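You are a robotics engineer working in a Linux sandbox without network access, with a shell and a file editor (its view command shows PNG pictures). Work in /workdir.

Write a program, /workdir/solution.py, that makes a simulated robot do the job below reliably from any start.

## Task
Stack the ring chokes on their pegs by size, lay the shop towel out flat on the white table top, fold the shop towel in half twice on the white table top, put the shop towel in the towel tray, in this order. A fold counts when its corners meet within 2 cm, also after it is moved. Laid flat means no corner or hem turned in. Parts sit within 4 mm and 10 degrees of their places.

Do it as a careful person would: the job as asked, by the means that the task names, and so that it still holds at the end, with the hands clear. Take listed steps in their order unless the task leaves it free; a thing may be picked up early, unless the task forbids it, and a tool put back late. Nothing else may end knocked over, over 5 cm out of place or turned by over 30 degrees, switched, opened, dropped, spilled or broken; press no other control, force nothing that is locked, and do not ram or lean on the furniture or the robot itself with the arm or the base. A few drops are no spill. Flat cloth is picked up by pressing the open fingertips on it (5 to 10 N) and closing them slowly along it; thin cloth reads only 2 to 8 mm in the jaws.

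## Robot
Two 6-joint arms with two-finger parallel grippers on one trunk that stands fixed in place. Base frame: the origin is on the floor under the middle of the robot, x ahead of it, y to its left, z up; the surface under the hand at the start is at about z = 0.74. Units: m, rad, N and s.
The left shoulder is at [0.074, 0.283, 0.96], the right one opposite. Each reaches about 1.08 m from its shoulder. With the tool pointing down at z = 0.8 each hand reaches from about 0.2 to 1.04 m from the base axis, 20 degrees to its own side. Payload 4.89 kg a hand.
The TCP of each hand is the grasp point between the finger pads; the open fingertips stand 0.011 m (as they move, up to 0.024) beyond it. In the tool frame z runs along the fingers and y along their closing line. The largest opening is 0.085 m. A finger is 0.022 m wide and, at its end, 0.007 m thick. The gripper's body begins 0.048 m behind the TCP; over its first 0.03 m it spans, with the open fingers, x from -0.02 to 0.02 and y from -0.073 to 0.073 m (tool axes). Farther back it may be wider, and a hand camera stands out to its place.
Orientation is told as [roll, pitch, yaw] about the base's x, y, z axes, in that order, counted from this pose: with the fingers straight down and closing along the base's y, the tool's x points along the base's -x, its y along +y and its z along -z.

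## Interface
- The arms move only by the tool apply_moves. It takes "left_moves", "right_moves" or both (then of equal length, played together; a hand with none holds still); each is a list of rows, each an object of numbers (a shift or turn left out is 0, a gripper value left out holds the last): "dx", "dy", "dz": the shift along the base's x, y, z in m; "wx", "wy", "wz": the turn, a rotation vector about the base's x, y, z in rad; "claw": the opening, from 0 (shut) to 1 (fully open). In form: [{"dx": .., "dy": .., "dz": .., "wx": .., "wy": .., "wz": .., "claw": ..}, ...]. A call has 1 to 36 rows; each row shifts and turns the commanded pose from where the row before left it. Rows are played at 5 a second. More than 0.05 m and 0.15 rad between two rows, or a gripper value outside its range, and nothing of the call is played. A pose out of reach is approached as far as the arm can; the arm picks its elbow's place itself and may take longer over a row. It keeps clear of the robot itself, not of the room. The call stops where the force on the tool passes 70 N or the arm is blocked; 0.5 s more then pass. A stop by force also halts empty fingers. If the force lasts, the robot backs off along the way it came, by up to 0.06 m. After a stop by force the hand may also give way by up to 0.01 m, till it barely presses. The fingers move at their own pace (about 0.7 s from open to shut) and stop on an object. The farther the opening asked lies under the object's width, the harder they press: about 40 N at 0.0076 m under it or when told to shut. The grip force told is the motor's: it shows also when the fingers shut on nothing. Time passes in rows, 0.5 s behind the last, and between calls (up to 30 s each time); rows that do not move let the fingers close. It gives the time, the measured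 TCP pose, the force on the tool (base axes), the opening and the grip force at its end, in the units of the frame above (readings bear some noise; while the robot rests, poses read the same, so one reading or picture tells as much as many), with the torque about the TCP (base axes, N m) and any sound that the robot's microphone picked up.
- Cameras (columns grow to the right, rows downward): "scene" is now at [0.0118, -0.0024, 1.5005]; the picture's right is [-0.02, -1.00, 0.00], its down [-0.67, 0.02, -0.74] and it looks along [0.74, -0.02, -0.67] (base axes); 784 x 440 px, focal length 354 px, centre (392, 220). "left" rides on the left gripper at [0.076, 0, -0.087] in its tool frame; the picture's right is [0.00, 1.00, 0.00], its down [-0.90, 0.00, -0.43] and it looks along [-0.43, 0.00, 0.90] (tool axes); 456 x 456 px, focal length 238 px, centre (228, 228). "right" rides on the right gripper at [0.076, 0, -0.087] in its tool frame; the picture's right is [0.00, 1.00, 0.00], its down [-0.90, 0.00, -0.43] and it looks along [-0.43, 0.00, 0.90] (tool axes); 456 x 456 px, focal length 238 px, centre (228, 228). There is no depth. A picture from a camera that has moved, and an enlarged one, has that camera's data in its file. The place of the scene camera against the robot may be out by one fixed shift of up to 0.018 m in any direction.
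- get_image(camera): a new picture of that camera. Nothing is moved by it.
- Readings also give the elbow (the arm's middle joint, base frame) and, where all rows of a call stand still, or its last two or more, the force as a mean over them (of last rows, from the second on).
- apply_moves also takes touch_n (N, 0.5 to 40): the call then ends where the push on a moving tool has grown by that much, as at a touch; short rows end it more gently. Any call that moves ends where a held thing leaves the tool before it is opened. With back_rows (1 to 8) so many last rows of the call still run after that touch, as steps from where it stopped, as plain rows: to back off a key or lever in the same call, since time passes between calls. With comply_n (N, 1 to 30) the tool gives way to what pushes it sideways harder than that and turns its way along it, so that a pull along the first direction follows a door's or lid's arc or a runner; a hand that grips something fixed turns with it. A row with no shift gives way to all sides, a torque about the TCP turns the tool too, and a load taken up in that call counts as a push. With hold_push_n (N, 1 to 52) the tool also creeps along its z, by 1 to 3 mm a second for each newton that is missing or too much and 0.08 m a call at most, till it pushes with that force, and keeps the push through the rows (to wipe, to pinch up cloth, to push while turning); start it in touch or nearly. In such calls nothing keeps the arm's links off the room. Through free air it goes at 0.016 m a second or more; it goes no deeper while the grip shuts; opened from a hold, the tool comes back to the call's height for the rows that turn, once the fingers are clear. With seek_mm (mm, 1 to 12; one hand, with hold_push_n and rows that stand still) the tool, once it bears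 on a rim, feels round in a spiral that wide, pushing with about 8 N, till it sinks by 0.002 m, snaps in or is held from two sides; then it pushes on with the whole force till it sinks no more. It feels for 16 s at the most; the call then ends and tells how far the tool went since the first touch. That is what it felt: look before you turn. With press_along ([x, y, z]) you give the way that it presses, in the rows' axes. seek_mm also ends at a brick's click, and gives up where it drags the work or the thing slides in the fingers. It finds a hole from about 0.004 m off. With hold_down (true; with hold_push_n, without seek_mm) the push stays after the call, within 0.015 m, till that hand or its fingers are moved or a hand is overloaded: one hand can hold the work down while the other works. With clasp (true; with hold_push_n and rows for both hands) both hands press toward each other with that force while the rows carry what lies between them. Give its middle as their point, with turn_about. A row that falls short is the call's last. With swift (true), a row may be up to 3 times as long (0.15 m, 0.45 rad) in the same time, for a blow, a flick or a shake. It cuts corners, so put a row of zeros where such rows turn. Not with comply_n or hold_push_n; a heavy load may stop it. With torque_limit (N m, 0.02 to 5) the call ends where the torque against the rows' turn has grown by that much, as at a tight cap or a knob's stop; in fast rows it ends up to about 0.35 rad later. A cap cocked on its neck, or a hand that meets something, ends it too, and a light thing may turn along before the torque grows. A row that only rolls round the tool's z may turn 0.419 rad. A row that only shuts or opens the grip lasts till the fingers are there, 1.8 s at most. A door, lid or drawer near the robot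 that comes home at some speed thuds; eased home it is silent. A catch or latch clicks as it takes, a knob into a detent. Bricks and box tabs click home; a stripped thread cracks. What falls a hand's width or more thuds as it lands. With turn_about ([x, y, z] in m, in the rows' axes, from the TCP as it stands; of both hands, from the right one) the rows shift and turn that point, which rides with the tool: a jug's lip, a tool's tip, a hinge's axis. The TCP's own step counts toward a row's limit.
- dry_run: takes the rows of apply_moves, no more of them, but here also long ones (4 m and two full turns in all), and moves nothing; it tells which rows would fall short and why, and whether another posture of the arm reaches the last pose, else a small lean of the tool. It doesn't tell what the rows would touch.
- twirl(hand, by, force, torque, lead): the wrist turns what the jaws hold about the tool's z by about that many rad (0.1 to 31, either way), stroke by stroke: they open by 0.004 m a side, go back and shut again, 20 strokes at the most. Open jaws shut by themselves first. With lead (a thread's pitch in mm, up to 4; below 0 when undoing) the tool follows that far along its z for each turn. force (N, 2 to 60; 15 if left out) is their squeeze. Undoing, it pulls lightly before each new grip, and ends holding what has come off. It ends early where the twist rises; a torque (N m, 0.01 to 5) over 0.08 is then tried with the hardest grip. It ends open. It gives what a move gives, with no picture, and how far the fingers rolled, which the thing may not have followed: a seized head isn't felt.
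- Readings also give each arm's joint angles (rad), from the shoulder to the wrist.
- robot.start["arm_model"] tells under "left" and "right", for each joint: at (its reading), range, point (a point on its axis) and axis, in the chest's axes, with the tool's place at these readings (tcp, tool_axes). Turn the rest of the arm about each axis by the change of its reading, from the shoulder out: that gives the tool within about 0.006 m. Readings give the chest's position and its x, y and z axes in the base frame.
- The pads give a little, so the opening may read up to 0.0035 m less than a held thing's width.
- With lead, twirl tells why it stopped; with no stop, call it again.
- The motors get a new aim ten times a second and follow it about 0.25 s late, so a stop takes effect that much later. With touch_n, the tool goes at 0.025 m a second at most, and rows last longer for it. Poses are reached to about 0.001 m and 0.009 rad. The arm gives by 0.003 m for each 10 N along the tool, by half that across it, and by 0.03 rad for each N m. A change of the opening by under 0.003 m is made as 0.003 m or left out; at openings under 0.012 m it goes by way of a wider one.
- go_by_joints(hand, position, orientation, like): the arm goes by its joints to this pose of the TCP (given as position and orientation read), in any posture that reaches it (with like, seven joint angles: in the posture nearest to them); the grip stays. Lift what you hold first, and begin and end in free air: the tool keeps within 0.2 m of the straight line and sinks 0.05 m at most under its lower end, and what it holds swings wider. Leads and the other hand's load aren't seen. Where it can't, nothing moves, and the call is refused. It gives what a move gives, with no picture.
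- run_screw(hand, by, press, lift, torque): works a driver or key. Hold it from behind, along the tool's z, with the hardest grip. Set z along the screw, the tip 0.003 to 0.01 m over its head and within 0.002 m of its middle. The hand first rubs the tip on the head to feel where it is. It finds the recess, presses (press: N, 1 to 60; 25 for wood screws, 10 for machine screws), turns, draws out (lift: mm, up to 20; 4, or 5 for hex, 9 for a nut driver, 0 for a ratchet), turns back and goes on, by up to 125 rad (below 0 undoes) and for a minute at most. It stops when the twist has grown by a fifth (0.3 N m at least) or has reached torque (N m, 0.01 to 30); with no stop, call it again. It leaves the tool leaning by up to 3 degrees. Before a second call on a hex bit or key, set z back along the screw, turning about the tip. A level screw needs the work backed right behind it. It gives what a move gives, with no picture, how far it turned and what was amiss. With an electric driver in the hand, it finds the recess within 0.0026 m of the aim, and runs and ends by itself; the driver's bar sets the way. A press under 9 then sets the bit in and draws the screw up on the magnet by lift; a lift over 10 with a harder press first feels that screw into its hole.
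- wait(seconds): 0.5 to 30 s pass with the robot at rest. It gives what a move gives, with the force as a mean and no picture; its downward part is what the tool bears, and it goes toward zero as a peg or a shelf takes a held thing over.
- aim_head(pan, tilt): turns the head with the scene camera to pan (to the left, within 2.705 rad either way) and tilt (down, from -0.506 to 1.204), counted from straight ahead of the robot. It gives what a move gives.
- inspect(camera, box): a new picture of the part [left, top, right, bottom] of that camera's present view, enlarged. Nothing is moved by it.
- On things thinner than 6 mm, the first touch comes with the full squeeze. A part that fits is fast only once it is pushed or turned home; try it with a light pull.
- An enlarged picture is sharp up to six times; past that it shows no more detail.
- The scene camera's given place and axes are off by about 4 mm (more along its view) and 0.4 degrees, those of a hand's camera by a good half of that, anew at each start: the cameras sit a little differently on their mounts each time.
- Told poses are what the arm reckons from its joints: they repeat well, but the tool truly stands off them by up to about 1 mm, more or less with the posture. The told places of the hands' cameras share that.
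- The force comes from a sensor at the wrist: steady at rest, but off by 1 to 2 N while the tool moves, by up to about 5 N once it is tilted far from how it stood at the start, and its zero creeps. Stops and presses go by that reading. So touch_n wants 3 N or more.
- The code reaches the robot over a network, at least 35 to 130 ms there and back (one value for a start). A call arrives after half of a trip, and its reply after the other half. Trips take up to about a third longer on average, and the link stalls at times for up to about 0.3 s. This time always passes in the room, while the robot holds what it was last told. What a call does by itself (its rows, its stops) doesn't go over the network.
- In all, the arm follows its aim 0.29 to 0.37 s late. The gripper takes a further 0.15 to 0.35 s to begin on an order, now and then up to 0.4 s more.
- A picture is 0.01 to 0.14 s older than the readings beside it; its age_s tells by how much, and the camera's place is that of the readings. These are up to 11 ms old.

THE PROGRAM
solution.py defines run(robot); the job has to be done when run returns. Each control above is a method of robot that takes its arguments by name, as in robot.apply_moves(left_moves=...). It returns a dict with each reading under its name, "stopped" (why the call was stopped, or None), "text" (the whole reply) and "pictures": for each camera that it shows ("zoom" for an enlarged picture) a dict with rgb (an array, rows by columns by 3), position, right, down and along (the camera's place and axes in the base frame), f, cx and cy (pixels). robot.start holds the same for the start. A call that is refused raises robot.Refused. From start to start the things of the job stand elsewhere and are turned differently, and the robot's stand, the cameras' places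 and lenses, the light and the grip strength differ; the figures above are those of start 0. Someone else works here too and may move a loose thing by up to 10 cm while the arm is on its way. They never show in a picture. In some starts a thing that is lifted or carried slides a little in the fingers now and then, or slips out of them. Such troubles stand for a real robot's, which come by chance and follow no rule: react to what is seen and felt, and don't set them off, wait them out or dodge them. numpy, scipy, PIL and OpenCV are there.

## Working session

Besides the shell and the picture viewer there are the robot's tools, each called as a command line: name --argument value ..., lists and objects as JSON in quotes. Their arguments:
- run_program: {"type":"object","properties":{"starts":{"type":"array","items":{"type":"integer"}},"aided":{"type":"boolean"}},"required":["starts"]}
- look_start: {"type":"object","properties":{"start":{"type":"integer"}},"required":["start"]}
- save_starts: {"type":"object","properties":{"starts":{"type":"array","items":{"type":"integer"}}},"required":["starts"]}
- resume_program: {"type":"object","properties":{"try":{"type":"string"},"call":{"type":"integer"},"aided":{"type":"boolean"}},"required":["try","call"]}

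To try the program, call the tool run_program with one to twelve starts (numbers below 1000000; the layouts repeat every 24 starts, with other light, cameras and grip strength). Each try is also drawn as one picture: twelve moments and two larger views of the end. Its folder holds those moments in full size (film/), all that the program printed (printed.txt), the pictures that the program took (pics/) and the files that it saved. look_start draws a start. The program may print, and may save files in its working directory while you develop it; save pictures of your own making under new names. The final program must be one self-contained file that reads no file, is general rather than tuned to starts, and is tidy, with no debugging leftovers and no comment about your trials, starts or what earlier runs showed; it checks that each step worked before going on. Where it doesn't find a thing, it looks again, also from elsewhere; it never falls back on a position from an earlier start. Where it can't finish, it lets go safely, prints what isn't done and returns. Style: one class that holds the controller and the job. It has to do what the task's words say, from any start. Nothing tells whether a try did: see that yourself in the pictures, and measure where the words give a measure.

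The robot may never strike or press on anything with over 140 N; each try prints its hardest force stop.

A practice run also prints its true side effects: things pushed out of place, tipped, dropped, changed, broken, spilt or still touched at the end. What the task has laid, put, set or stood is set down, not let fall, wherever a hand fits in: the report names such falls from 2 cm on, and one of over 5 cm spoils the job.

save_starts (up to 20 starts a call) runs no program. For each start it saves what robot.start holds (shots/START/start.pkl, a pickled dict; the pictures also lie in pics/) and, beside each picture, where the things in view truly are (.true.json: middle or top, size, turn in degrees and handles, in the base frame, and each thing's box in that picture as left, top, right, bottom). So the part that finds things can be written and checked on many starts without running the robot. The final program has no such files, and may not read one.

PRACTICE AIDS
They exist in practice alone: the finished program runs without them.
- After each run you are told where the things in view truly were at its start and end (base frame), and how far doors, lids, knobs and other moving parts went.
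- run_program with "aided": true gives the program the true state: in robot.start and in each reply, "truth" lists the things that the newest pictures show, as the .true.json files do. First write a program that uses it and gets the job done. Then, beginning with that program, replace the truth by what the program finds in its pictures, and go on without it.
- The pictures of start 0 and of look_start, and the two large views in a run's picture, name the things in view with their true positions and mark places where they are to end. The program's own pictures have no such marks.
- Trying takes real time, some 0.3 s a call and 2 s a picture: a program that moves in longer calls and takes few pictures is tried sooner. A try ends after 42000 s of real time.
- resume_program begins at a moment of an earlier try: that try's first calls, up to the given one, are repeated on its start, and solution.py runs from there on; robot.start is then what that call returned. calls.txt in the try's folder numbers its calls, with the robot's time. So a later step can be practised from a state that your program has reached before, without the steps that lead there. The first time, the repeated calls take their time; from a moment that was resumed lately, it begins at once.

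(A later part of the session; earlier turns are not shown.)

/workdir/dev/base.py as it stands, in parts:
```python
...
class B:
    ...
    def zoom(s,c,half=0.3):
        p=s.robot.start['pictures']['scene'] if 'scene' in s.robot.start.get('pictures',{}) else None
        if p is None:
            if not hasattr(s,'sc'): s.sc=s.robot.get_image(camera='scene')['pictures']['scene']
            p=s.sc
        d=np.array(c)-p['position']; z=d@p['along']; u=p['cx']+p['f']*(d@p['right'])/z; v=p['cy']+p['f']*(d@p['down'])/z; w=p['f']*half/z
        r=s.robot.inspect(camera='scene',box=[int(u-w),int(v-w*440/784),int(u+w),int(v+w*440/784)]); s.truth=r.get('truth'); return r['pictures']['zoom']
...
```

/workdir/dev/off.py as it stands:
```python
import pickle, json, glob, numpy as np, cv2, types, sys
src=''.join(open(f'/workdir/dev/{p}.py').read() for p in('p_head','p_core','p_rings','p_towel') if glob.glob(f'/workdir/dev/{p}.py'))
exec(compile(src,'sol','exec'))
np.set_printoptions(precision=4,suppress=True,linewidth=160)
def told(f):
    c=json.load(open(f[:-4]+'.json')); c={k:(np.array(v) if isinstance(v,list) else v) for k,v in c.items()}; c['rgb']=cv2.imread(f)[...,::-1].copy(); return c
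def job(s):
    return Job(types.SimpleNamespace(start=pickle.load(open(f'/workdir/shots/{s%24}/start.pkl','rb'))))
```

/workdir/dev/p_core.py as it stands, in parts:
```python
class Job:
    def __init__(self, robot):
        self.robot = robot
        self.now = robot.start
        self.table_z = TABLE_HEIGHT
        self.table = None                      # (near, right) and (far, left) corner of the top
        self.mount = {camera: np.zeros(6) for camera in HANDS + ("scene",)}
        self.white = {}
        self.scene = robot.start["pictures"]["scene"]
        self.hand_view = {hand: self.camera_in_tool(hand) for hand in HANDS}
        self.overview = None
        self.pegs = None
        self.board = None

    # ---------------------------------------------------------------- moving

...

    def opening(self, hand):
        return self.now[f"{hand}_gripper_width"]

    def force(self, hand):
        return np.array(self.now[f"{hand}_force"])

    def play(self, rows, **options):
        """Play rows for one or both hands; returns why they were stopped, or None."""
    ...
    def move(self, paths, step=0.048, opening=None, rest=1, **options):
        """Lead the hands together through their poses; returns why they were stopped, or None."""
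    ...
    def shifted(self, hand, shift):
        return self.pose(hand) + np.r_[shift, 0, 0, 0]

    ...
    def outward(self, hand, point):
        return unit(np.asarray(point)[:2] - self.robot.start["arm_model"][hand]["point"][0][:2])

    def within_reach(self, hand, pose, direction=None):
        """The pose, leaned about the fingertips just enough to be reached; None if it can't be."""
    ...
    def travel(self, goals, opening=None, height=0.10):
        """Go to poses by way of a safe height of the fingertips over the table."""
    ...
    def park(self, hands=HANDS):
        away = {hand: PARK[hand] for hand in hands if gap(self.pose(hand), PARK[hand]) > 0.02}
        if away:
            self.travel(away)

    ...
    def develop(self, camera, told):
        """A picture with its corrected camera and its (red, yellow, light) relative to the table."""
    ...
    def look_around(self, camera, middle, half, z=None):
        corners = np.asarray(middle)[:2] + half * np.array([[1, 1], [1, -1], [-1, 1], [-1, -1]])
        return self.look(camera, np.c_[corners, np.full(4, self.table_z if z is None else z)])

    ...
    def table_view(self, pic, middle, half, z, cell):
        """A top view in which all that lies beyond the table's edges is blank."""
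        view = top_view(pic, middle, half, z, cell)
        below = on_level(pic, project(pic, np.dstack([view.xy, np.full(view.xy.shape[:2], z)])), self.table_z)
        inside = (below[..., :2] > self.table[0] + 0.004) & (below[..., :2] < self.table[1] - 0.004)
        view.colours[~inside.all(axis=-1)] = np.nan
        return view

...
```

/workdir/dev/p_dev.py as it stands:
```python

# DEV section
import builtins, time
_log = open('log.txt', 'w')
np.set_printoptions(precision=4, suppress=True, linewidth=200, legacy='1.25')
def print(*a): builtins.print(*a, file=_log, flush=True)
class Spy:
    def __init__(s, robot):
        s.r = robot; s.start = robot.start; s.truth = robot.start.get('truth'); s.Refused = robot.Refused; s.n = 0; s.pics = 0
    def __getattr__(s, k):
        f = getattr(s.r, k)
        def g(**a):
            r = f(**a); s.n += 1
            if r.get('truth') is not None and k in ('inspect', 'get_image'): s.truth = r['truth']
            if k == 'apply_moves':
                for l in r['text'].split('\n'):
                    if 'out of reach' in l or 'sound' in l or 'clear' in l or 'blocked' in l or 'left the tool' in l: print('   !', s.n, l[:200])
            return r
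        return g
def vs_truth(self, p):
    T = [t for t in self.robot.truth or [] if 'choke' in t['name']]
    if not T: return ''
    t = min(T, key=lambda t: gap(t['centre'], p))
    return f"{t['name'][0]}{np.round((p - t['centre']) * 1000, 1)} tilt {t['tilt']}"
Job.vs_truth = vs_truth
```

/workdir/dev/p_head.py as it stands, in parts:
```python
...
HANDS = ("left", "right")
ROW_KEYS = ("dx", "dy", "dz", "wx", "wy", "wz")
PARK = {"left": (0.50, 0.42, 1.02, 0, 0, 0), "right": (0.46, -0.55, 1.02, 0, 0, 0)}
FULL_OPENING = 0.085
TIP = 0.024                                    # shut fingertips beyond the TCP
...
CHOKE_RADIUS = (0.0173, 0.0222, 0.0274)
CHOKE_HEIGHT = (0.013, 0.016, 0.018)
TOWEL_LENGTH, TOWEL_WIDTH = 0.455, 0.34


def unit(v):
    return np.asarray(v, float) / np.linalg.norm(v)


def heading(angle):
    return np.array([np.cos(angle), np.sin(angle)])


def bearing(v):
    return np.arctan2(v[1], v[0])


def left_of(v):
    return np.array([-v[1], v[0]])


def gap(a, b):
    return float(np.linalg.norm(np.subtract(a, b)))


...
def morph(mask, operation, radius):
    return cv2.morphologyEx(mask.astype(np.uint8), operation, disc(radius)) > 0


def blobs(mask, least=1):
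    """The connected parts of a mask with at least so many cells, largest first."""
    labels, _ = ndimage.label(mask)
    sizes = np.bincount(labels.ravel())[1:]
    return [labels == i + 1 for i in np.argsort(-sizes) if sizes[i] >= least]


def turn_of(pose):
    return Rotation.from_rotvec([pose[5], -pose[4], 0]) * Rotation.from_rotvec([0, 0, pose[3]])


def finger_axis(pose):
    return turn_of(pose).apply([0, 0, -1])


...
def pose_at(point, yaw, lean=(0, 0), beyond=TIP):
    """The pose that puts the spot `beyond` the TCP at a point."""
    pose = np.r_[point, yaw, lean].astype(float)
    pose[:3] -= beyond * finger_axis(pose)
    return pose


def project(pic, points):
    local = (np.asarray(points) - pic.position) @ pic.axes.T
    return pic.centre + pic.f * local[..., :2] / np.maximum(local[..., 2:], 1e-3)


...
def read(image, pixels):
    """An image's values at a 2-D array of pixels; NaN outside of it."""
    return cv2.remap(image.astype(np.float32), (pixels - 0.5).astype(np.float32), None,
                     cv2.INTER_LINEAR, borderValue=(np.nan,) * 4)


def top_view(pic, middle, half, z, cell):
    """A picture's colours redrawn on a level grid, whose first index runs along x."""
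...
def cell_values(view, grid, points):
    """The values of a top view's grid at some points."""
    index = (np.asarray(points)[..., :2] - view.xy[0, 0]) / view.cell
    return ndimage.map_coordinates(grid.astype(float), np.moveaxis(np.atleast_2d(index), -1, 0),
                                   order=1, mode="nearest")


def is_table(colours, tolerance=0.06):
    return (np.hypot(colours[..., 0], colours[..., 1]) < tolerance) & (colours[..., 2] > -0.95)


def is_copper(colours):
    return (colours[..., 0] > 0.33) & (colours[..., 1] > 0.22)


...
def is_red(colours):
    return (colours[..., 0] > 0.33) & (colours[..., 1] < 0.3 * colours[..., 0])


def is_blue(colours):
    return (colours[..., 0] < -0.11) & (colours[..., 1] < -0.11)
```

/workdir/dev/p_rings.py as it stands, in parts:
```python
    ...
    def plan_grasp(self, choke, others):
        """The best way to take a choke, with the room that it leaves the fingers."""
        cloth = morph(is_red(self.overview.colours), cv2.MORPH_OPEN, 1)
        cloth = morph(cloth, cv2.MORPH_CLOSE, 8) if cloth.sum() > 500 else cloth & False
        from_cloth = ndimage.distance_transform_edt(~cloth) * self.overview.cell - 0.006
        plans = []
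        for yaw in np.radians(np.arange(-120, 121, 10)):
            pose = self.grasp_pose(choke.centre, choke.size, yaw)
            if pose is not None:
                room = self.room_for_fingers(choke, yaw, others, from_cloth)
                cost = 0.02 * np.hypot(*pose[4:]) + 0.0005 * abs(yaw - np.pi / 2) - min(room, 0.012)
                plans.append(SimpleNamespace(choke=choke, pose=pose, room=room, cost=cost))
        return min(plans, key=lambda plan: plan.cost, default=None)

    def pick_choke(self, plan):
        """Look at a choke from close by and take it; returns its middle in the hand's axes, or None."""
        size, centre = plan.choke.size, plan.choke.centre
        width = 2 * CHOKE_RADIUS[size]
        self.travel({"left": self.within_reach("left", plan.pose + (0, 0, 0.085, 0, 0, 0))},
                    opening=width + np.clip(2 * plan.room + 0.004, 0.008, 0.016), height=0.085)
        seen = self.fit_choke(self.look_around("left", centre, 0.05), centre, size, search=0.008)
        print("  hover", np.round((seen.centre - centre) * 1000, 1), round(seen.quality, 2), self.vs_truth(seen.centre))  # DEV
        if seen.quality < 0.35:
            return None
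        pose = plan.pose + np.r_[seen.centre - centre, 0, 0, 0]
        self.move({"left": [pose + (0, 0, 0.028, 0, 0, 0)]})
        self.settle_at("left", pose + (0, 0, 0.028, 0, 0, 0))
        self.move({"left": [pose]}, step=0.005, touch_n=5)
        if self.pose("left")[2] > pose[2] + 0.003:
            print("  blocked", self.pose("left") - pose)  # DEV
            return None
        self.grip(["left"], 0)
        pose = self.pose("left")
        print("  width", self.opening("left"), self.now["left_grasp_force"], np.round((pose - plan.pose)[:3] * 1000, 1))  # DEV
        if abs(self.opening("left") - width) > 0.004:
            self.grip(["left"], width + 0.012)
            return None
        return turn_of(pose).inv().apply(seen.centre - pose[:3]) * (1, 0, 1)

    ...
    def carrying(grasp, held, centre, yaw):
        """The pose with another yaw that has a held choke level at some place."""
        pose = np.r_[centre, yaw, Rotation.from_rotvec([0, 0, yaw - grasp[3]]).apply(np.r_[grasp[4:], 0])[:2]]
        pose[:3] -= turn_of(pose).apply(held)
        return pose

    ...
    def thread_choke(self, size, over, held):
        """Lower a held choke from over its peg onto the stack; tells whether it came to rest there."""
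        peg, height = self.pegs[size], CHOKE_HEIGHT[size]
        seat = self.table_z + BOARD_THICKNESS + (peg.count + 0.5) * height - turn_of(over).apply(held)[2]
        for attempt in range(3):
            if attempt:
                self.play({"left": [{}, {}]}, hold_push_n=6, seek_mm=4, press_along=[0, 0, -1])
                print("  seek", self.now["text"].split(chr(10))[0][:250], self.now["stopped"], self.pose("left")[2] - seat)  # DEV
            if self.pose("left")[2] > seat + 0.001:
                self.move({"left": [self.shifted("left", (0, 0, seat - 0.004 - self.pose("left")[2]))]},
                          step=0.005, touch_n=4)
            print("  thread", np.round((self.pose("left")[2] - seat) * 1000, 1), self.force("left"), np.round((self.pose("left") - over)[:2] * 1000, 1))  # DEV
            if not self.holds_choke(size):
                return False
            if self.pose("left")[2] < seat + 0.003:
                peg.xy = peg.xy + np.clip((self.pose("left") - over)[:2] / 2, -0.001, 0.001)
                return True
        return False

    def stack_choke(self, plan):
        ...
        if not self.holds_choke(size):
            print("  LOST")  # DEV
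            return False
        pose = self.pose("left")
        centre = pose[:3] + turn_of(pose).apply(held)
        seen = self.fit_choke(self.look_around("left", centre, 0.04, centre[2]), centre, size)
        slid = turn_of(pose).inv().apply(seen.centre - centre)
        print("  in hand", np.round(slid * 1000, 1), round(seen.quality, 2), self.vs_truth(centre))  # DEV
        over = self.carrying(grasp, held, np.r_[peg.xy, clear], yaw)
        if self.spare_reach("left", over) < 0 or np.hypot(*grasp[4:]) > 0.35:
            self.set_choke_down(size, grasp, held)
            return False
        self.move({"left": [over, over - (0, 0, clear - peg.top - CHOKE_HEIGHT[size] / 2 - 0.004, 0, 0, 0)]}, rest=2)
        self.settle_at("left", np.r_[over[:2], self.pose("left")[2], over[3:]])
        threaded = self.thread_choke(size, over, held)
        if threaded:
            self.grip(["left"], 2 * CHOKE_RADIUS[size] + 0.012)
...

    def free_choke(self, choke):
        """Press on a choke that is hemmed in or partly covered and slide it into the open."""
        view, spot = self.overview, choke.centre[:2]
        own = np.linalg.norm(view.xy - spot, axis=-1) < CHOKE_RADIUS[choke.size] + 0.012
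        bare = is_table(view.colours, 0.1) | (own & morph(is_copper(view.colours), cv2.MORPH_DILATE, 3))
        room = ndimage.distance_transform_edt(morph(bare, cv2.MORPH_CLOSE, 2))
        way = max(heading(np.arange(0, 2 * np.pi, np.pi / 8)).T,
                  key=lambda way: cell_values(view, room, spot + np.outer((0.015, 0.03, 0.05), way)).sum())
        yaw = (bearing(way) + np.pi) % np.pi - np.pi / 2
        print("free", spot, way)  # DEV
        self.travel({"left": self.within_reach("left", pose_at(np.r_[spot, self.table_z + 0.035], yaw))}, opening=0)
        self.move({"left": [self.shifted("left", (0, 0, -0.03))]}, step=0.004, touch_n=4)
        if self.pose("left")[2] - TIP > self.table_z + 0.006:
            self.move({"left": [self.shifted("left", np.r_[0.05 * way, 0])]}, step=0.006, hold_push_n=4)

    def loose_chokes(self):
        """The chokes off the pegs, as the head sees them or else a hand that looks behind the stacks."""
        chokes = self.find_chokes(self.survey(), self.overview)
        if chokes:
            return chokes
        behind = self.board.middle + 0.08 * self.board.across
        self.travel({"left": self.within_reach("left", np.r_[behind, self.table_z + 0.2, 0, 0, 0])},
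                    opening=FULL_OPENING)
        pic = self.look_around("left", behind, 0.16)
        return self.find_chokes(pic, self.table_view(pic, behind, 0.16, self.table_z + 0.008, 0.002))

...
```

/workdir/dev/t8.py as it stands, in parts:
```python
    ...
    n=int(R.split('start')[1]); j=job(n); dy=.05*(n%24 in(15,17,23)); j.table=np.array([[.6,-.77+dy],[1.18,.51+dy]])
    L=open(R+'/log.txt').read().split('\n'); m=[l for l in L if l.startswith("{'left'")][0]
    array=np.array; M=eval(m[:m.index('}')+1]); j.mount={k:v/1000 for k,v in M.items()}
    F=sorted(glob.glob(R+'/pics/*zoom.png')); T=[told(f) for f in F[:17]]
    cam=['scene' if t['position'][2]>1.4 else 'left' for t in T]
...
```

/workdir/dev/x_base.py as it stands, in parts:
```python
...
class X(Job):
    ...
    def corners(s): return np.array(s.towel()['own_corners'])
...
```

View /workdir/dev/v.png

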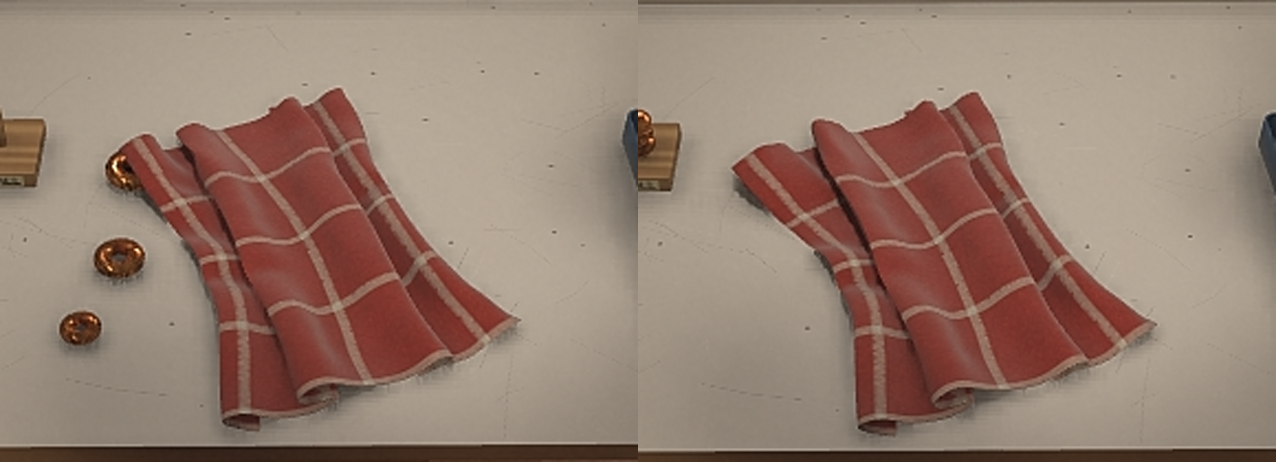

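```bash
cd /workdir && python3 - <<'E'
s=open('dev/p_rings.py').read()
a=s.index("    def free_choke"); b=s.index("    def loose_chokes")
new='''    def slide(self, spot, shift, above=0.0):
        """Press shut fingertips on what lies at a spot, if it is so high, and slide it along."""
        yaw = (bearing(shift) + np.pi) % np.pi - np.pi / 2
        poses = {hand: self.within_reach(hand, pose_at(np.r_[spot, self.table_z + 0.04], yaw)) for hand in HANDS}
        hand = min(HANDS, key=lambda hand: np.inf if poses[hand] is None else np.hypot(*poses[hand][4:]))
        self.park([other for other in HANDS if other != hand])
        self.travel({hand: poses[hand]}, opening=0)
        self.move({hand: [self.shifted(hand, (0, 0, -0.045))]}, step=0.004, touch_n=4)
        if self.tip(hand)[2] > self.table_z + above - 0.002:
            self.move({hand: [self.shifted(hand, np.r_[shift, 0])]}, step=0.006, hold_push_n=4, press_along=DOWN)

    def free_choke(self, choke):
        """Draw the towel off a choke that it crowds, or slide a hemmed-in choke into the open."""
        view, spot = self.overview, choke.centre[:2]
        distance = np.linalg.norm(view.xy - spot, axis=-1)
        cloth = cloth_mask(view)
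        print("free", spot)  # DEV
        if (cloth & (distance < CHOKE_RADIUS[choke.size] + 0.015)).any():
            depth = ndimage.distance_transform_edt(cloth) * (distance < 0.065)
            on_cloth = view.xy[np.unravel_index(depth.argmax(), depth.shape)]
            self.slide(on_cloth, 0.06 * unit(on_cloth - spot))
            return
        own = (distance < CHOKE_RADIUS[choke.size] + 0.012) & morph(is_copper(view.colours), cv2.MORPH_DILATE, 3)
        room = ndimage.distance_transform_edt(morph(is_table(view.colours, 0.1) | own, cv2.MORPH_CLOSE, 2))
        way = max(heading(np.arange(0, 2 * np.pi, np.pi / 8)).T,
                  key=lambda way: cell_values(view, room, spot + np.outer((0.015, 0.03, 0.05), way)).sum())
        self.slide(spot, 0.05 * way, above=0.008)

'''
s=s[:a]+new+s[b:]
s=s.replace('''        cloth = morph(is_red(self.overview.colours), cv2.MORPH_OPEN, 1)
        cloth = morph(cloth, cv2.MORPH_CLOSE, 8) if cloth.sum() > 500 else cloth & False
        from_cloth = ndimage.distance_transform_edt(~cloth) * self.overview.cell - 0.006
''','''        from_cloth = ndimage.distance_transform_edt(~cloth_mask(self.overview)) * self.overview.cell - 0.004
''')
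s=s.replace("press_along=[0, 0, -1]","press_along=DOWN")
a=s.index('        pose = self.pose("left")\n        centre = pose[:3] + turn_of(pose).apply(held)'); b=s.index("        over = self.carrying(grasp, held, np.r_[peg.xy, clear], yaw)")
s=s[:a]+s[b:]
open('dev/p_rings.py','w').write(s)

s=open('dev/p_head.py').read()
s=s.replace('PARK = {"left": (0.50, 0.42, 1.02, 0, 0, 0), "right": (0.46, -0.55, 1.02, 0, 0, 0)}','SIDE = {"left": 1, "right": -1}\nPARK = {"left": (0.50, 0.42, 1.02), "right": (0.46, -0.55, 1.02)}\nDOWN = [0, 0, -1]')
s=s.replace('''TOWEL_LENGTH, TOWEL_WIDTH = 0.455, 0.34
''','''TOWEL_LENGTH, TOWEL_WIDTH = 0.455, 0.34
PINCH_OPENING = 0.04
PINCH_DEPTH = 0.014                            # from the hem to the middle between the fingers
PINCH_MARGIN = 0.012                           # along the hem, from the corner to the fingers' middle
HEM_LOOP = 0.03                                # cloth that a pinch gathers and a release pays out
''')
s=s.rstrip('\n')+'''


def cloth_mask(view):
    """The cells of a top view that show the towel: red squares, pale stripes and a pale hem."""
    red, yellow = view.colours[..., 0], view.colours[..., 1]
    squares = morph(is_red(view.colours), cv2.MORPH_OPEN, 0.002 / view.cell)
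    parts = blobs(morph(squares, cv2.MORPH_CLOSE, 0.009 / view.cell), 0.004 / view.cell ** 2)
    if not parts:
        return squares & False
    tinted = (red > 0.07) & (yellow < 0.06 + 0.15 * red) & morph(parts[0], cv2.MORPH_DILATE, 0.012 / view.cell)
    cloth = morph(morph(parts[0] | tinted, cv2.MORPH_CLOSE, 0.002 / view.cell), cv2.MORPH_OPEN, 0.002 / view.cell)
    return ndimage.binary_fill_holes(blobs(cloth)[0])


def outline_of(view, mask):
    """A mask's outline, anticlockwise, as points one millimetre apart."""
    contour = max(cv2.findContours(mask.astype(np.uint8), cv2.RETR_EXTERNAL, cv2.CHAIN_APPROX_NONE)[0], key=len)
    points = ndimage.gaussian_filter1d(view.xy[contour[:, 0, 1], contour[:, 0, 0]], 1, axis=0, mode="wrap")
    if cv2.contourArea(points.astype(np.float32), oriented=True) < 0:
        points = points[::-1]
    points = np.vstack([points, points[0]])
    run = np.r_[0, np.cumsum(np.linalg.norm(np.diff(points, axis=0), axis=1))]
    return np.transpose([np.interp(np.arange(0, run[-1], 0.001), run, part) for part in points.T])


def stretch(outline, index, first, last):
    """The part of an outline from `first` to `last` metres past one of its points."""
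    return outline.take(index + np.linspace(first * 1000, last * 1000, 20).round().astype(int), axis=0, mode="wrap")


def direction(points):
    """The way that a run of points takes."""
    way = np.linalg.svd(points - points.mean(axis=0))[2][0]
    return way * np.sign(way @ (points[-1] - points[0]))


def missing_tip(outline, index):
    """How far a corner falls short of where its two sides would meet."""
    sides = [stretch(outline, index, 0.025 * way, 0.085 * way) for way in (-1, 1)]
    normals = np.array([left_of(direction(side)) for side in sides])
    if abs(np.linalg.det(normals)) < 0.7:
        return np.inf
    tip = np.linalg.solve(normals, [normal @ side.mean(axis=0) for normal, side in zip(normals, sides)])
    inside = cv2.pointPolygonTest(outline.astype(np.float32), tuple(map(float, tip)), True)
    return max(0.0, -inside)


'''
open('dev/p_head.py','w').write(s)

s=open('dev/p_core.py').read()
s=s.replace('''        away = {hand: PARK[hand] for hand in hands if gap(self.pose(hand), PARK[hand]) > 0.02}
''','''        away = {hand: np.r_[PARK[hand], self.pose(hand)[3], 0, 0]
                for hand in hands if gap(self.pose(hand)[:3], PARK[hand]) > 0.02}
''')
s=s.replace('''    def opening(self, hand):''','''    def tip(self, hand):
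        return self.pose(hand)[:3] + TIP * finger_axis(self.pose(hand))

    def opening(self, hand):''')
s=s.replace("        self.board = None\n","        self.board = None\n        self.towel_spot = None\n")
open('dev/p_core.py','w').write(s)
E
cat > dev/p_towel.py <<'E'

    # ---------------------------------------------------------------- seeing the towel

    @staticmethod
    def towel_in(view, turn=0.0):
        """The towel in a top view, with its corners: near left, near right, far right, far left."""
        mask = cloth_mask(view)
        if not mask.any():
            return None
        outline = outline_of(view, mask)
        box = cv2.boxPoints(cv2.minAreaRect(outline.astype(np.float32)))
        angle = (bearing(box[1] - box[0]) + np.pi / 4) % (np.pi / 2) - np.pi / 4 + turn
        indices = [int((outline @ heading(angle + np.pi * (3 + 2 * k) / 4)).argmax()) for k in range(4)]
        return SimpleNamespace(view=view, mask=mask, outline=outline, indices=indices, corners=outline[indices],
                               area=mask.sum() * view.cell ** 2, middle=view.xy[mask].mean(axis=0))

    def see_towel(self, height=0.002, turn=0.0):
        """Look at the towel where it last lay; look over the whole table if it isn't all there."""
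        for _ in range(3):
            if self.towel_spot is not None:
                pic = self.look_around("scene", self.towel_spot, 0.31)
                towel = self.towel_in(top_view(pic, self.towel_spot, 0.31, self.table_z + height, 0.001), turn)
                if towel and np.abs(towel.outline - self.towel_spot).max() < 0.3:
                    self.towel_spot = towel.middle
                    return towel
            middle, half = self.table.mean(axis=0), np.ptp(self.table, axis=0) / 2 + 0.05
            towel = self.towel_in(top_view(self.look_around("scene", middle, half), middle, half, self.table_z, 0.002))
            self.towel_spot = (towel.outline.min(axis=0) + towel.outline.max(axis=0)) / 2 if towel else None
        raise RuntimeError("the shop towel was not found")

    @staticmethod
    def shape_errors(towel, length, width):
        """How far an outline is from a rectangle: in its sides, at its corners and along its hems."""
        sides = np.linalg.norm(np.roll(towel.corners, -1, axis=0) - towel.corners, axis=1)
        hull = cv2.convexHull(towel.outline.astype(np.float32))
        return SimpleNamespace(
            sides=sides - (length, width, length, width), area=towel.area / (length * width),
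            tips=np.array([missing_tip(towel.outline, index) for index in towel.indices]),
            dent=max(cv2.pointPolygonTest(hull, tuple(map(float, point)), True) for point in towel.outline[::5]))

    def lies_flat(self, towel):
        errors = self.shape_errors(towel, TOWEL_LENGTH, TOWEL_WIDTH)
        print("  shape", np.round(errors.sides * 1000), round(errors.area, 3), np.round(errors.tips * 1000), round(errors.dent * 1000), self.vs_towel(towel))  # DEV
        return (np.abs(errors.sides).max() < 0.02 and errors.area > 0.97
                and errors.tips.max() < 0.009 and errors.dent < 0.018)

    def see_tray(self):
        """The tray's middle, the way of its long side and its half sizes, at the rim."""
        middle, half = self.table.mean(axis=0), np.ptp(self.table, axis=0) / 2
        view = self.table_view(self.look_around("scene", middle, half), middle, half, self.table_z + 0.03, 0.002)
        parts = blobs(morph(is_blue(view.colours), cv2.MORPH_CLOSE, 3), 3000)
        if not parts:
            raise RuntimeError("the towel tray was not found")
        box = cv2.boxPoints(cv2.minAreaRect(view.xy[parts[0]].astype(np.float32))).astype(float)
        short, long = sorted((box[1] - box[0], box[2] - box[1]), key=np.linalg.norm)
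        return SimpleNamespace(middle=box.mean(axis=0), along=unit(long) * np.sign(long[0]), corners=box,
                               half=np.array([np.linalg.norm(long), np.linalg.norm(short)]) / 2)

    # ---------------------------------------------------------------- holding cloth

    @staticmethod
    def hem_grip(towel, corner, way, margin=PINCH_MARGIN):
        """Where to pinch the hem that runs one way round from a corner, and the way into the cloth."""
        index = towel.indices[corner]
        for margin in margin + np.arange(0, 0.04, 0.003):
            along = direction(stretch(towel.outline, index, way * max(margin - 0.03, 0.005), way * (margin + 0.05)))
            inward = way * left_of(along)
            hem = stretch(towel.outline, index, way * (margin - 0.008), way * (margin + 0.008)).mean(axis=0)
            spot = hem + PINCH_DEPTH * inward
            pad = spot + (PINCH_OPENING / 2 + 0.003) * inward + np.outer((-0.006, 0, 0.006), along)
            if cell_values(towel.view, towel.mask, pad).min() > 0.5:
                break
        return SimpleNamespace(spot=spot, inward=inward, along=along, margin=margin)

    def pinch_pose(self, hand, grip, yaw):
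        """The pose over a grip with a yaw near the given one, leaned about its closing line if it is far."""
        yaw += (bearing(grip.inward) - yaw) % np.pi - np.pi / 2
        away = heading(yaw) * np.sign(heading(yaw) @ self.outward(hand, grip.spot))
        return self.within_reach(hand, pose_at(np.r_[grip.spot, self.table_z + 0.02], yaw), away)

    def holds_cloth(self, hands):
        return all(0.0006 < self.opening(hand) < 0.02 for hand in hands)

    def pinch(self, poses):
        """Press the open fingertips on the cloth and shut them along it; tells whether all hold it."""
        self.travel(poses, opening=PINCH_OPENING, height=0.08)
        self.move({hand: [pose - (0, 0, 0.014 - 0.011 * np.hypot(*pose[4:]), 0, 0, 0)]
                   for hand, pose in poses.items()}, step=0.006, rest=0)
        self.play({hand: [{}] * 4 for hand in poses}, hold_push_n=7, press_along=DOWN)
        for _ in range(3):
            rows = int(max(map(self.opening, poses)) / 0.007) + 1
            closing = {hand: np.r_[np.linspace(self.opening(hand), 0, rows + 1)[1:], 0, 0] for hand in poses}
            if not self.play({hand: [{"claw": float(opening / FULL_OPENING)} for opening in openings]
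                              for hand, openings in closing.items()}, hold_push_n=7, press_along=DOWN):
                break
        self.grip(poses, 0)
        self.move({hand: [self.shifted(hand, (0, 0, 0.008))] for hand in poses})
        print("  pinch", self.state(poses))  # DEV
        return self.holds_cloth(poses)

    def lead(self, paths, step=0.03, rest=1):
        """Carry cloth with the fingertips through (point, yaw, lean) marks; tells whether it is still held."""
        poses = {}
        for hand, marks in paths.items():
            poses[hand] = [self.within_reach(hand, pose_at(*mark)) for mark in marks]
            if any(pose is None for pose in poses[hand]):
                raise RuntimeError(f"the towel's way is out of the {hand} hand's reach")
        stopped = self.move(poses, step=step, rest=rest)
        return not stopped and self.holds_cloth(paths)

    def let_go(self, hands, opening=0.05, sweep=None):
        """Open the fingers low over the cloth, sweep the gathered hem out flat, and draw back."""
        self.grip(hands, opening)
        paths = {}
        for hand in hands:
            swept = self.shifted(hand, np.r_[sweep[hand] if sweep else (0, 0), 0])
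            paths[hand] = [swept, swept - np.r_[0.04 * finger_axis(swept), 0, 0, 0]]
        self.move(paths, step=0.015, rest=0)

    # ---------------------------------------------------------------- laying the towel flat

    def span(self):
        return gap(self.tip("left")[:2], self.tip("right")[:2])

    def abreast(self, marks, y, span):
        """The paths of two hands that hold a hem across the table, from (x, height, tilt) marks."""
        return {hand: [((x, y + side * span / 2, self.table_z + height),
                        np.copysign(np.pi / 2, self.pose(hand)[3]), (tilt, 0)) for x, height, tilt in marks]
                for hand, side in SIDE.items()}

    def draw_taut(self):
        """Part the hands till the hem between them is just taut; tells whether both still hold it."""
        def pull():
            self.play({hand: [{}] * 3 for hand in HANDS})
            return (self.force("right") - self.force("left")) @ across / 2

        def part(distance, **options):
            self.move({hand: [self.shifted(hand, side * distance / 2 * across)] for hand, side in SIDE.items()},
                      step=0.0025, rest=0, **options)

        across = np.r_[unit((self.tip("left") - self.tip("right"))[:2]), 0]
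        slack = np.clip(pull(), -1, 1)
        for _ in range(6):
            part(TOWEL_LENGTH + 0.02 - self.span(), touch_n=3)
            tension = pull() - slack
            print("  taut", round(self.span(), 4), round(tension, 1), round(slack, 1))  # DEV
            if tension > 1.2 or not self.holds_cloth(HANDS) or self.span() > TOWEL_LENGTH + 0.015:
                break
        part(-np.clip(0.006 * np.log(max(tension, 1.5) / 1.5), 0, 0.02))
        print("  taut", round(self.span(), 4), round(pull() - slack, 1))  # DEV
        return self.holds_cloth(HANDS)

    def lane(self, tray):
        """The y of the middle of the free strip between the peg board and the tray."""
        board = self.board.middle[1] - self.board.half[1]
        return (board + tray.corners[:, 1].max()) / 2

    def put_down(self, hands):
        """After a lost grip, trail what is still held back onto the table and let it go."""
        for hand in [hand for hand in hands if self.holds_cloth([hand])][:1]:
            print("  put down", self.state(hands))  # DEV
        self.lead({hand: [(np.r_[self.tip(hand)[:2], self.table_z + 0.008], self.pose(hand)[3], (0, 0))] for hand in hands})
        self.let_go(hands)

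    def spread_towel(self, towel, y):
        """Hang the towel from its two near corners and trail it back onto the table.

        Held by true corners it is laid toward the robot and so comes to lie flat. Else it is laid
        away from the robot, turned over, which brings its free corners to the front.
        """
        grips = {"left": self.hem_grip(towel, 0, 1), "right": self.hem_grip(towel, 1, -1)}
        poses = {hand: self.pinch_pose(hand, grips[hand], -SIDE[hand] * np.pi / 2) for hand in HANDS}
        if not self.pinch(poses):
            self.let_go(HANDS)
            return
        near, span = self.table[0, 0], self.span()
        x = max((self.tip("left") + self.tip("right"))[0] / 2, near + 0.06)
        if not (self.lead(self.abreast([(x, 0.06, 0)], y, span - 0.01)) and self.draw_taut()):
            self.put_down(HANDS)
            return
        span, y = self.span(), (self.tip("left") + self.tip("right"))[1] / 2
        drop = TOWEL_WIDTH - HEM_LOOP
        if abs(span - (TOWEL_LENGTH - 2 * PINCH_MARGIN)) < 0.015:
            way, start, end = -1, near + 0.39, near + 0.042
            marks = [(x + 0.12, 0.18, 0.2), (start, drop + 0.045, 0.5)]
        else:
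            way, start, end = 1, near + 0.02, near + 0.335
            marks = [(x, 0.18, 0), (start + 0.03, drop + 0.05, 0), (start, drop + 0.045, 0)]
        held = self.lead(self.abreast(marks, y, span), step=0.04, rest=3)
        print("  hang", way, self.state(HANDS))  # DEV
        marks = [(start + (end - start) * part, height * drop + 0.006, (way < 0) * 0.5 * max(0, 1 - 3 * part))
                 for part, height in ((0.015, 1.01), (0.14, 0.93), (0.26, 0.85), (0.57, 0.56), (0.86, 0.2), (0.965, 0.045), (1, 0))]
        if held and self.lead(self.abreast(marks, y, span)):
            self.let_go(HANDS, 0.04, {hand: (0.04 * way, 0) for hand in HANDS})
        else:
            self.put_down(HANDS)

    def lay_flat(self):
        """Spread the towel till it is seen to lie flat; returns how it lies."""
        self.park()
        y = self.lane(self.see_tray())
        for _ in range(self.P.get('passes', 10)):
            towel = self.see_towel()
            if self.lies_flat(towel):
                return towel
            self.spread_towel(towel, y)
            self.park()
        raise RuntimeError("the shop towel does not lie flat")

    # ---------------------------------------------------------------- folding

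    def swing_over(self, starts, ends, yaws, radius, parts):
        """The paths that carry held hems over a fold, the fingers leaning back as they come down."""
        paths = {}
        for hand in starts:
            way = ends[hand] - starts[hand]
            paths[hand] = [(np.r_[starts[hand] + part * way, self.table_z + 0.014 + rise * radius], yaws[hand],
                            -self.P.get('tilt', 0.55) * min(1, 1.2 * part) * unit(way))
                           for part, rise in ((0.15, 0.28), (0.42, 0.68), (0.6, 0.68), (0.88, 0.24), (1, 0))][parts]
        return paths

    def fold_lengthwise(self, towel):
        """Lay the far hem on the near one with both hands; returns where the lower corners lie, or None."""
        grips = {"left": self.hem_grip(towel, 3, -1), "right": self.hem_grip(towel, 2, 1)}
        poses = {hand: self.pinch_pose(hand, grips[hand], np.pi / 2) for hand in HANDS}
        if not self.pinch(poses):
            self.let_go(HANDS)
            return None
        starts = {hand: self.tip(hand)[:2] for hand in HANDS}
        ends = dict(zip(HANDS, starts.values() + towel.corners[:2].mean(axis=0) - towel.corners[2:].mean(axis=0))) if False else {hand: starts[hand] + towel.corners[:2].mean(axis=0) - towel.corners[2:].mean(axis=0) for hand in HANDS}
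        yaws = {hand: self.pose(hand)[3] for hand in HANDS}
        if not (self.lead(self.swing_over(starts, ends, yaws, TOWEL_WIDTH / 2, slice(1))) and self.draw_taut()):
            self.put_down(HANDS)
            return None
        span = self.span()
        seen = self.see_towel()
        lower = np.array([seen.outline[(seen.outline @ (corner - towel.middle)).argmax()] for corner in towel.corners[:2]])
        print("  lower", np.round((lower - towel.corners[:2]) * 1000), self.vs_points(lower))  # DEV
        across = unit(lower[0] - lower[1])
        middle = (self.tip("left") + self.tip("right"))[:2] / 2 + 0.05 * -left_of(across)
        starts = {hand: middle + side * span / 2 * across for hand, side in SIDE.items()}
        ends = {hand: lower.mean(axis=0) - HEM_LOOP * left_of(across) + side * span / 2 * across for hand, side in SIDE.items()}
        if not self.lead(self.swing_over(starts, ends, dict.fromkeys(HANDS, bearing(across)), TOWEL_WIDTH / 2, slice(1, None))):
            self.put_down(HANDS)
            return None
        self.let_go(HANDS, self.P.get('w1', 0.03))
        return lower

    def fold_across(self, strip):
        """Lay the strip's left end on its right one; returns where the lower corners lie, or None."""
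        grip = self.hem_grip(strip, 0, -1, self.P.get('m2', 0.08))
        if not self.pinch({"right": self.pinch_pose("right", grip, 0)}):
            self.let_go(["right"])
            return None
        start = {"right": self.tip("right")[:2]}
        end = {"right": start["right"] + strip.corners[1] - strip.corners[0]}
        if not self.lead(self.swing_over(start, end, {"right": self.pose("right")[3]}, TOWEL_LENGTH / 2, slice(1))):
            self.put_down(["right"])
            return None
        seen = self.see_towel(0.004)
        lower = np.array([seen.outline[(seen.outline @ (corner - strip.middle) ).argmax()] for corner in strip.corners[1:3]])
        lower = np.array([seen.outline[(seen.outline @ heading(bearing(strip.corners[1] - strip.corners[0]) + turn)).argmax()] for turn in (-np.pi / 4, np.pi / 4)])
        print("  lower", np.round((lower - strip.corners[1:3]) * 1000), self.vs_points(lower))  # DEV
        along = unit(lower[1] - lower[0])
        end = {"right": lower[0] + grip.margin * along + self.P.get('g2', HEM_LOOP) * left_of(along)}
        paths = self.swing_over(start, end, {"right": bearing(along)}, TOWEL_LENGTH / 2, slice(1, None))
        self.lead({"right": paths["right"][:2]}); self.look_around("scene", strip.middle, 0.27, 0.8); paths["right"] = paths["right"][2:]  # DEV
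        if not self.lead(paths):
            self.put_down(["right"])
            return None
        self.look_around("scene", strip.middle, 0.27); print("  over", self.state(["right"]), self.vs_towel())  # DEV
        self.let_go(["right"], self.P.get('w2', 0.035))
        return lower

    def put_in_tray(self, packet, tray):
        """Take the folded towel by one end and trail it into the tray."""
        corner, way = {'hems': (1, 1), 'crease': (0, -1)}[self.P.get('end', 'hems')]
        grip = self.hem_grip(packet, corner, way, self.P.get('m3', 0.08))
        if not self.pinch({"right": self.pinch_pose("right", grip, 0)}):
            self.let_go(["right"])
            return False
        drop = TOWEL_LENGTH / 2 - HEM_LOOP
        start, yaw = self.tip("right")[:2], self.pose("right")[3]
        way = tray.along * np.sign(grip.inward[1])
        laid = yaw + (bearing(-way) - bearing(grip.inward) + np.pi) % (2 * np.pi) - np.pi
        first, last = tray.middle - (TOWEL_LENGTH / 4 + 0.01) * way, tray.middle + (TOWEL_LENGTH / 4 - HEM_LOOP) * way
        marks = [(np.r_[start + 0.05 * grip.inward, self.table_z + 0.07], yaw, (0, 0)),
                 (np.r_[start + 0.8 * drop * grip.inward, self.table_z + drop + 0.07], yaw, (0, 0)),
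                 (np.r_[first, self.table_z + drop + 0.07], laid, (0, 0))]
        held = self.lead({"right": marks}, rest=3)
        self.look_around("scene", first, 0.2, 0.85); print("  hang", self.state(["right"]), self.vs_towel())  # DEV
        marks = [(np.r_[first + (last - first) * part, self.table_z + height * drop + 0.014], laid, (0, 0))
                 for part, height in ((0, 1.05), (0.14, 0.9), (0.57, 0.56), (0.86, 0.2), (1, 0))]
        if not (held and self.lead({"right": marks}, step=0.02)):
            self.put_down(["right"])
            return False
        self.let_go(["right"], 0.05)
        return True
E
cat >> dev/p_dev.py <<'E'
def _tw(self): return next((t for t in self.robot.truth or [] if t['name'] == 'shop towel'), None)
def vs_towel(self, towel=None):
    t = _tw(self)
    if not t: return ''
    C = np.array(t['own_corners'])
    if towel is None:
        D = np.linalg.norm(C[:, None, :2] - C[None, :, :2], axis=-1)
        return f"open {t['lies_open']} maxgap {D.max() * 1000:.0f} " + str(np.round(C * 1000).astype(int).tolist()).replace(' ', '')
    return f"open {t['lies_open']} " + self.vs_points(towel.corners)
def vs_points(self, P):
    t = _tw(self)
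    if not t: return ''
    C = np.array(t['own_corners']); out = []
    for p in P:
        c = C[np.linalg.norm(C[:, :2] - p, axis=1).argmin()]; out.append(np.round(np.r_[c[:2] - p, c[2] - .741] * 1000).astype(int).tolist())
    return 'true-seen ' + str(out).replace(' ', '')
def state(self, hs):
    return f"t{self.now['t']:.0f} n{self.robot.n} " + ' '.join(f"{h[0]}:w{self.opening(h)*1000:.1f} {str(np.round(self.tip(h)*1000).astype(int).tolist()).replace(' ', '')} lean{np.hypot(*self.pose(h)[4:]):.2f}" for h in hs)
Job.vs_towel = vs_towel; Job.vs_points = vs_points; Job.state = state; Job.P = {}
E
cat > dev/t9.py <<'E'
from off import *
import re
ims=[]
for n in (8,10,12,6,3,0,2,15,16,17):
    R=f'runs/011_start{n}'; j=job(n); dy=.05*(n%24 in(15,17,23)); j.table=np.array([[.6,-.77+dy],[1.18,.51+dy]])
    L=[l for l in open(R+'/log.txt') if re.match(r'(hang|pass| over|fold1 t)',l) and '[[' in l]
    F=sorted(glob.glob(R+'/pics/*zoom.png'))
    for f,l in zip(F,L):
        if not l.startswith('pass'): continue
        pic=j.develop('scene',told(f)); pic=j.develop('scene',told(f)); v=top_view(pic,(.8,-.13+dy),.31,.742,.001); t=j.towel_in(v); e=j.shape_errors(t,.455,.34)
        if e.area>.85: print(n,l.split()[4],np.round(e.sides*1000),round(e.area,3),np.round(e.tips*1000),round(e.dent*1000))
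        if e.area>.92 or len(ims)<0:
            px=project(pic,np.dstack([v.xy,np.full(v.xy.shape[:2],.742)])); im=np.ascontiguousarray(np.clip(np.nan_to_num(read(told(f)['rgb'],px))*1.3,0,255).astype(np.uint8)[...,::-1])
            P=lambda p:tuple(int(round(a)) for a in ((p-v.xy[0,0])/.001)[::-1])
            for p in t.outline[::4]: cv2.circle(im,P(p),0,(0,255,255))
            for c in t.corners: cv2.circle(im,P(c),5,(0,255,0))
            for c,w in((0,1),(1,-1),(2,1),(3,-1)):
                g=j.hem_grip(t,c,w); cv2.line(im,P(g.spot-.02*g.inward),P(g.spot+.02*g.inward),(255,0,0),2)
            im=im[::-1,::-1][100:-80,30:-30].copy(); cv2.putText(im,f'{n} {l.split()[4]}',(5,20),0,.7,(0,255,255),2); ims.append(im)
ims+=[ims[0]*0]*(-len(ims)%4)
cv2.imwrite('dev/v.png',cv2.resize(np.vstack([np.hstack(ims[i:i+4]) for i in range(0,len(ims),4)]),None,fx=.8,fy=.8,interpolation=cv2.INTER_AREA))
E
python3 dev/t9.py
```

```text
8 0.94 [-40.  -2.  -1. -25.] 0.97 [0. 0. 4. 0.] 13
8 0.99 [ -2.  -0. -11.  16.] 1.019 [6. 0. 0. 0.] 14
10 0.95 [-52.   2.   0.  -2.] 0.976 [2. 3. 2. 0.] 14
10 0.99 [ 1.  0. -1. 12.] 1.031 [6. 3. 1. 2.] 13
12 0.94 [-34.  -5.   3. -19.] 0.985 [3. 0. 3. 0.] 15
12 1.0 [  1.   7.  -2. -20.] 1.044 [ 4.  0.  0. 15.] 15
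6 0.89 [-43.   4. -47.  -9.] 0.932 [ 0.  0.  2. 35.] 22
6 0.88 [-62.   5. -16. -38.] 0.933 [25.  0.  0. 11.] 12
6 0.86 [-63. -46. -10. -20.] 0.891 [8. 0. 1. 0.] 14
6 0.97 [-11.  -2.   2.  13.] 1.023 [4. 0. 0. 1.] 16
3 0.94 [-42. -25.  -3. -22.] 0.949 [1. 0. 3. 0.] 16
3 0.89 [-27. -13.  -4. -29.] 0.887 [ 8. 20.  3.  1.] 32
3 0.91 [-13.  -8.  -0. -12.] 0.961 [5. 8. 0. 2.] 17
0 0.89 [-25.  10. -36. -43.] 0.953 [5. 1. 0. 1.] 31
0 0.95 [  4.  27. -66.   9.] 1.016 [6. 0. 0. 0.] 20
0 0.99 [-36.  14.   2.  15.] 1.049 [ 4. 19.  4.  1.] 16
2 0.88 [-43. -18. -33. -31.] 0.927 [12.  4.  2.  0.] 15
15 0.93 [-40.  -8.   2. -18.] 0.974 [0. 0. 2. 0.] 16
15 0.95 [-52.  17. -28.  12.] 1.003 [10. 12.  1.  1.] 20
16 0.9 [-38.   6. -47. -11.] 0.948 [ 7.  0.  3. 29.] 22
16 0.89 [-29.   9. -59. -27.] 0.969 [2. 0. 3. 3.] 13
16 0.87 [-14.  -6.  -4. -37.] 0.904 [ 0. 13.  0.  0.] 21
17 0.89 [-50. -28. -43. -30.] 0.872 [4. 7. 2. 0.] 13
17 0.9 [-48. -28. -51. -18.] 0.89 [3. 7. 0. 3.] 13
```

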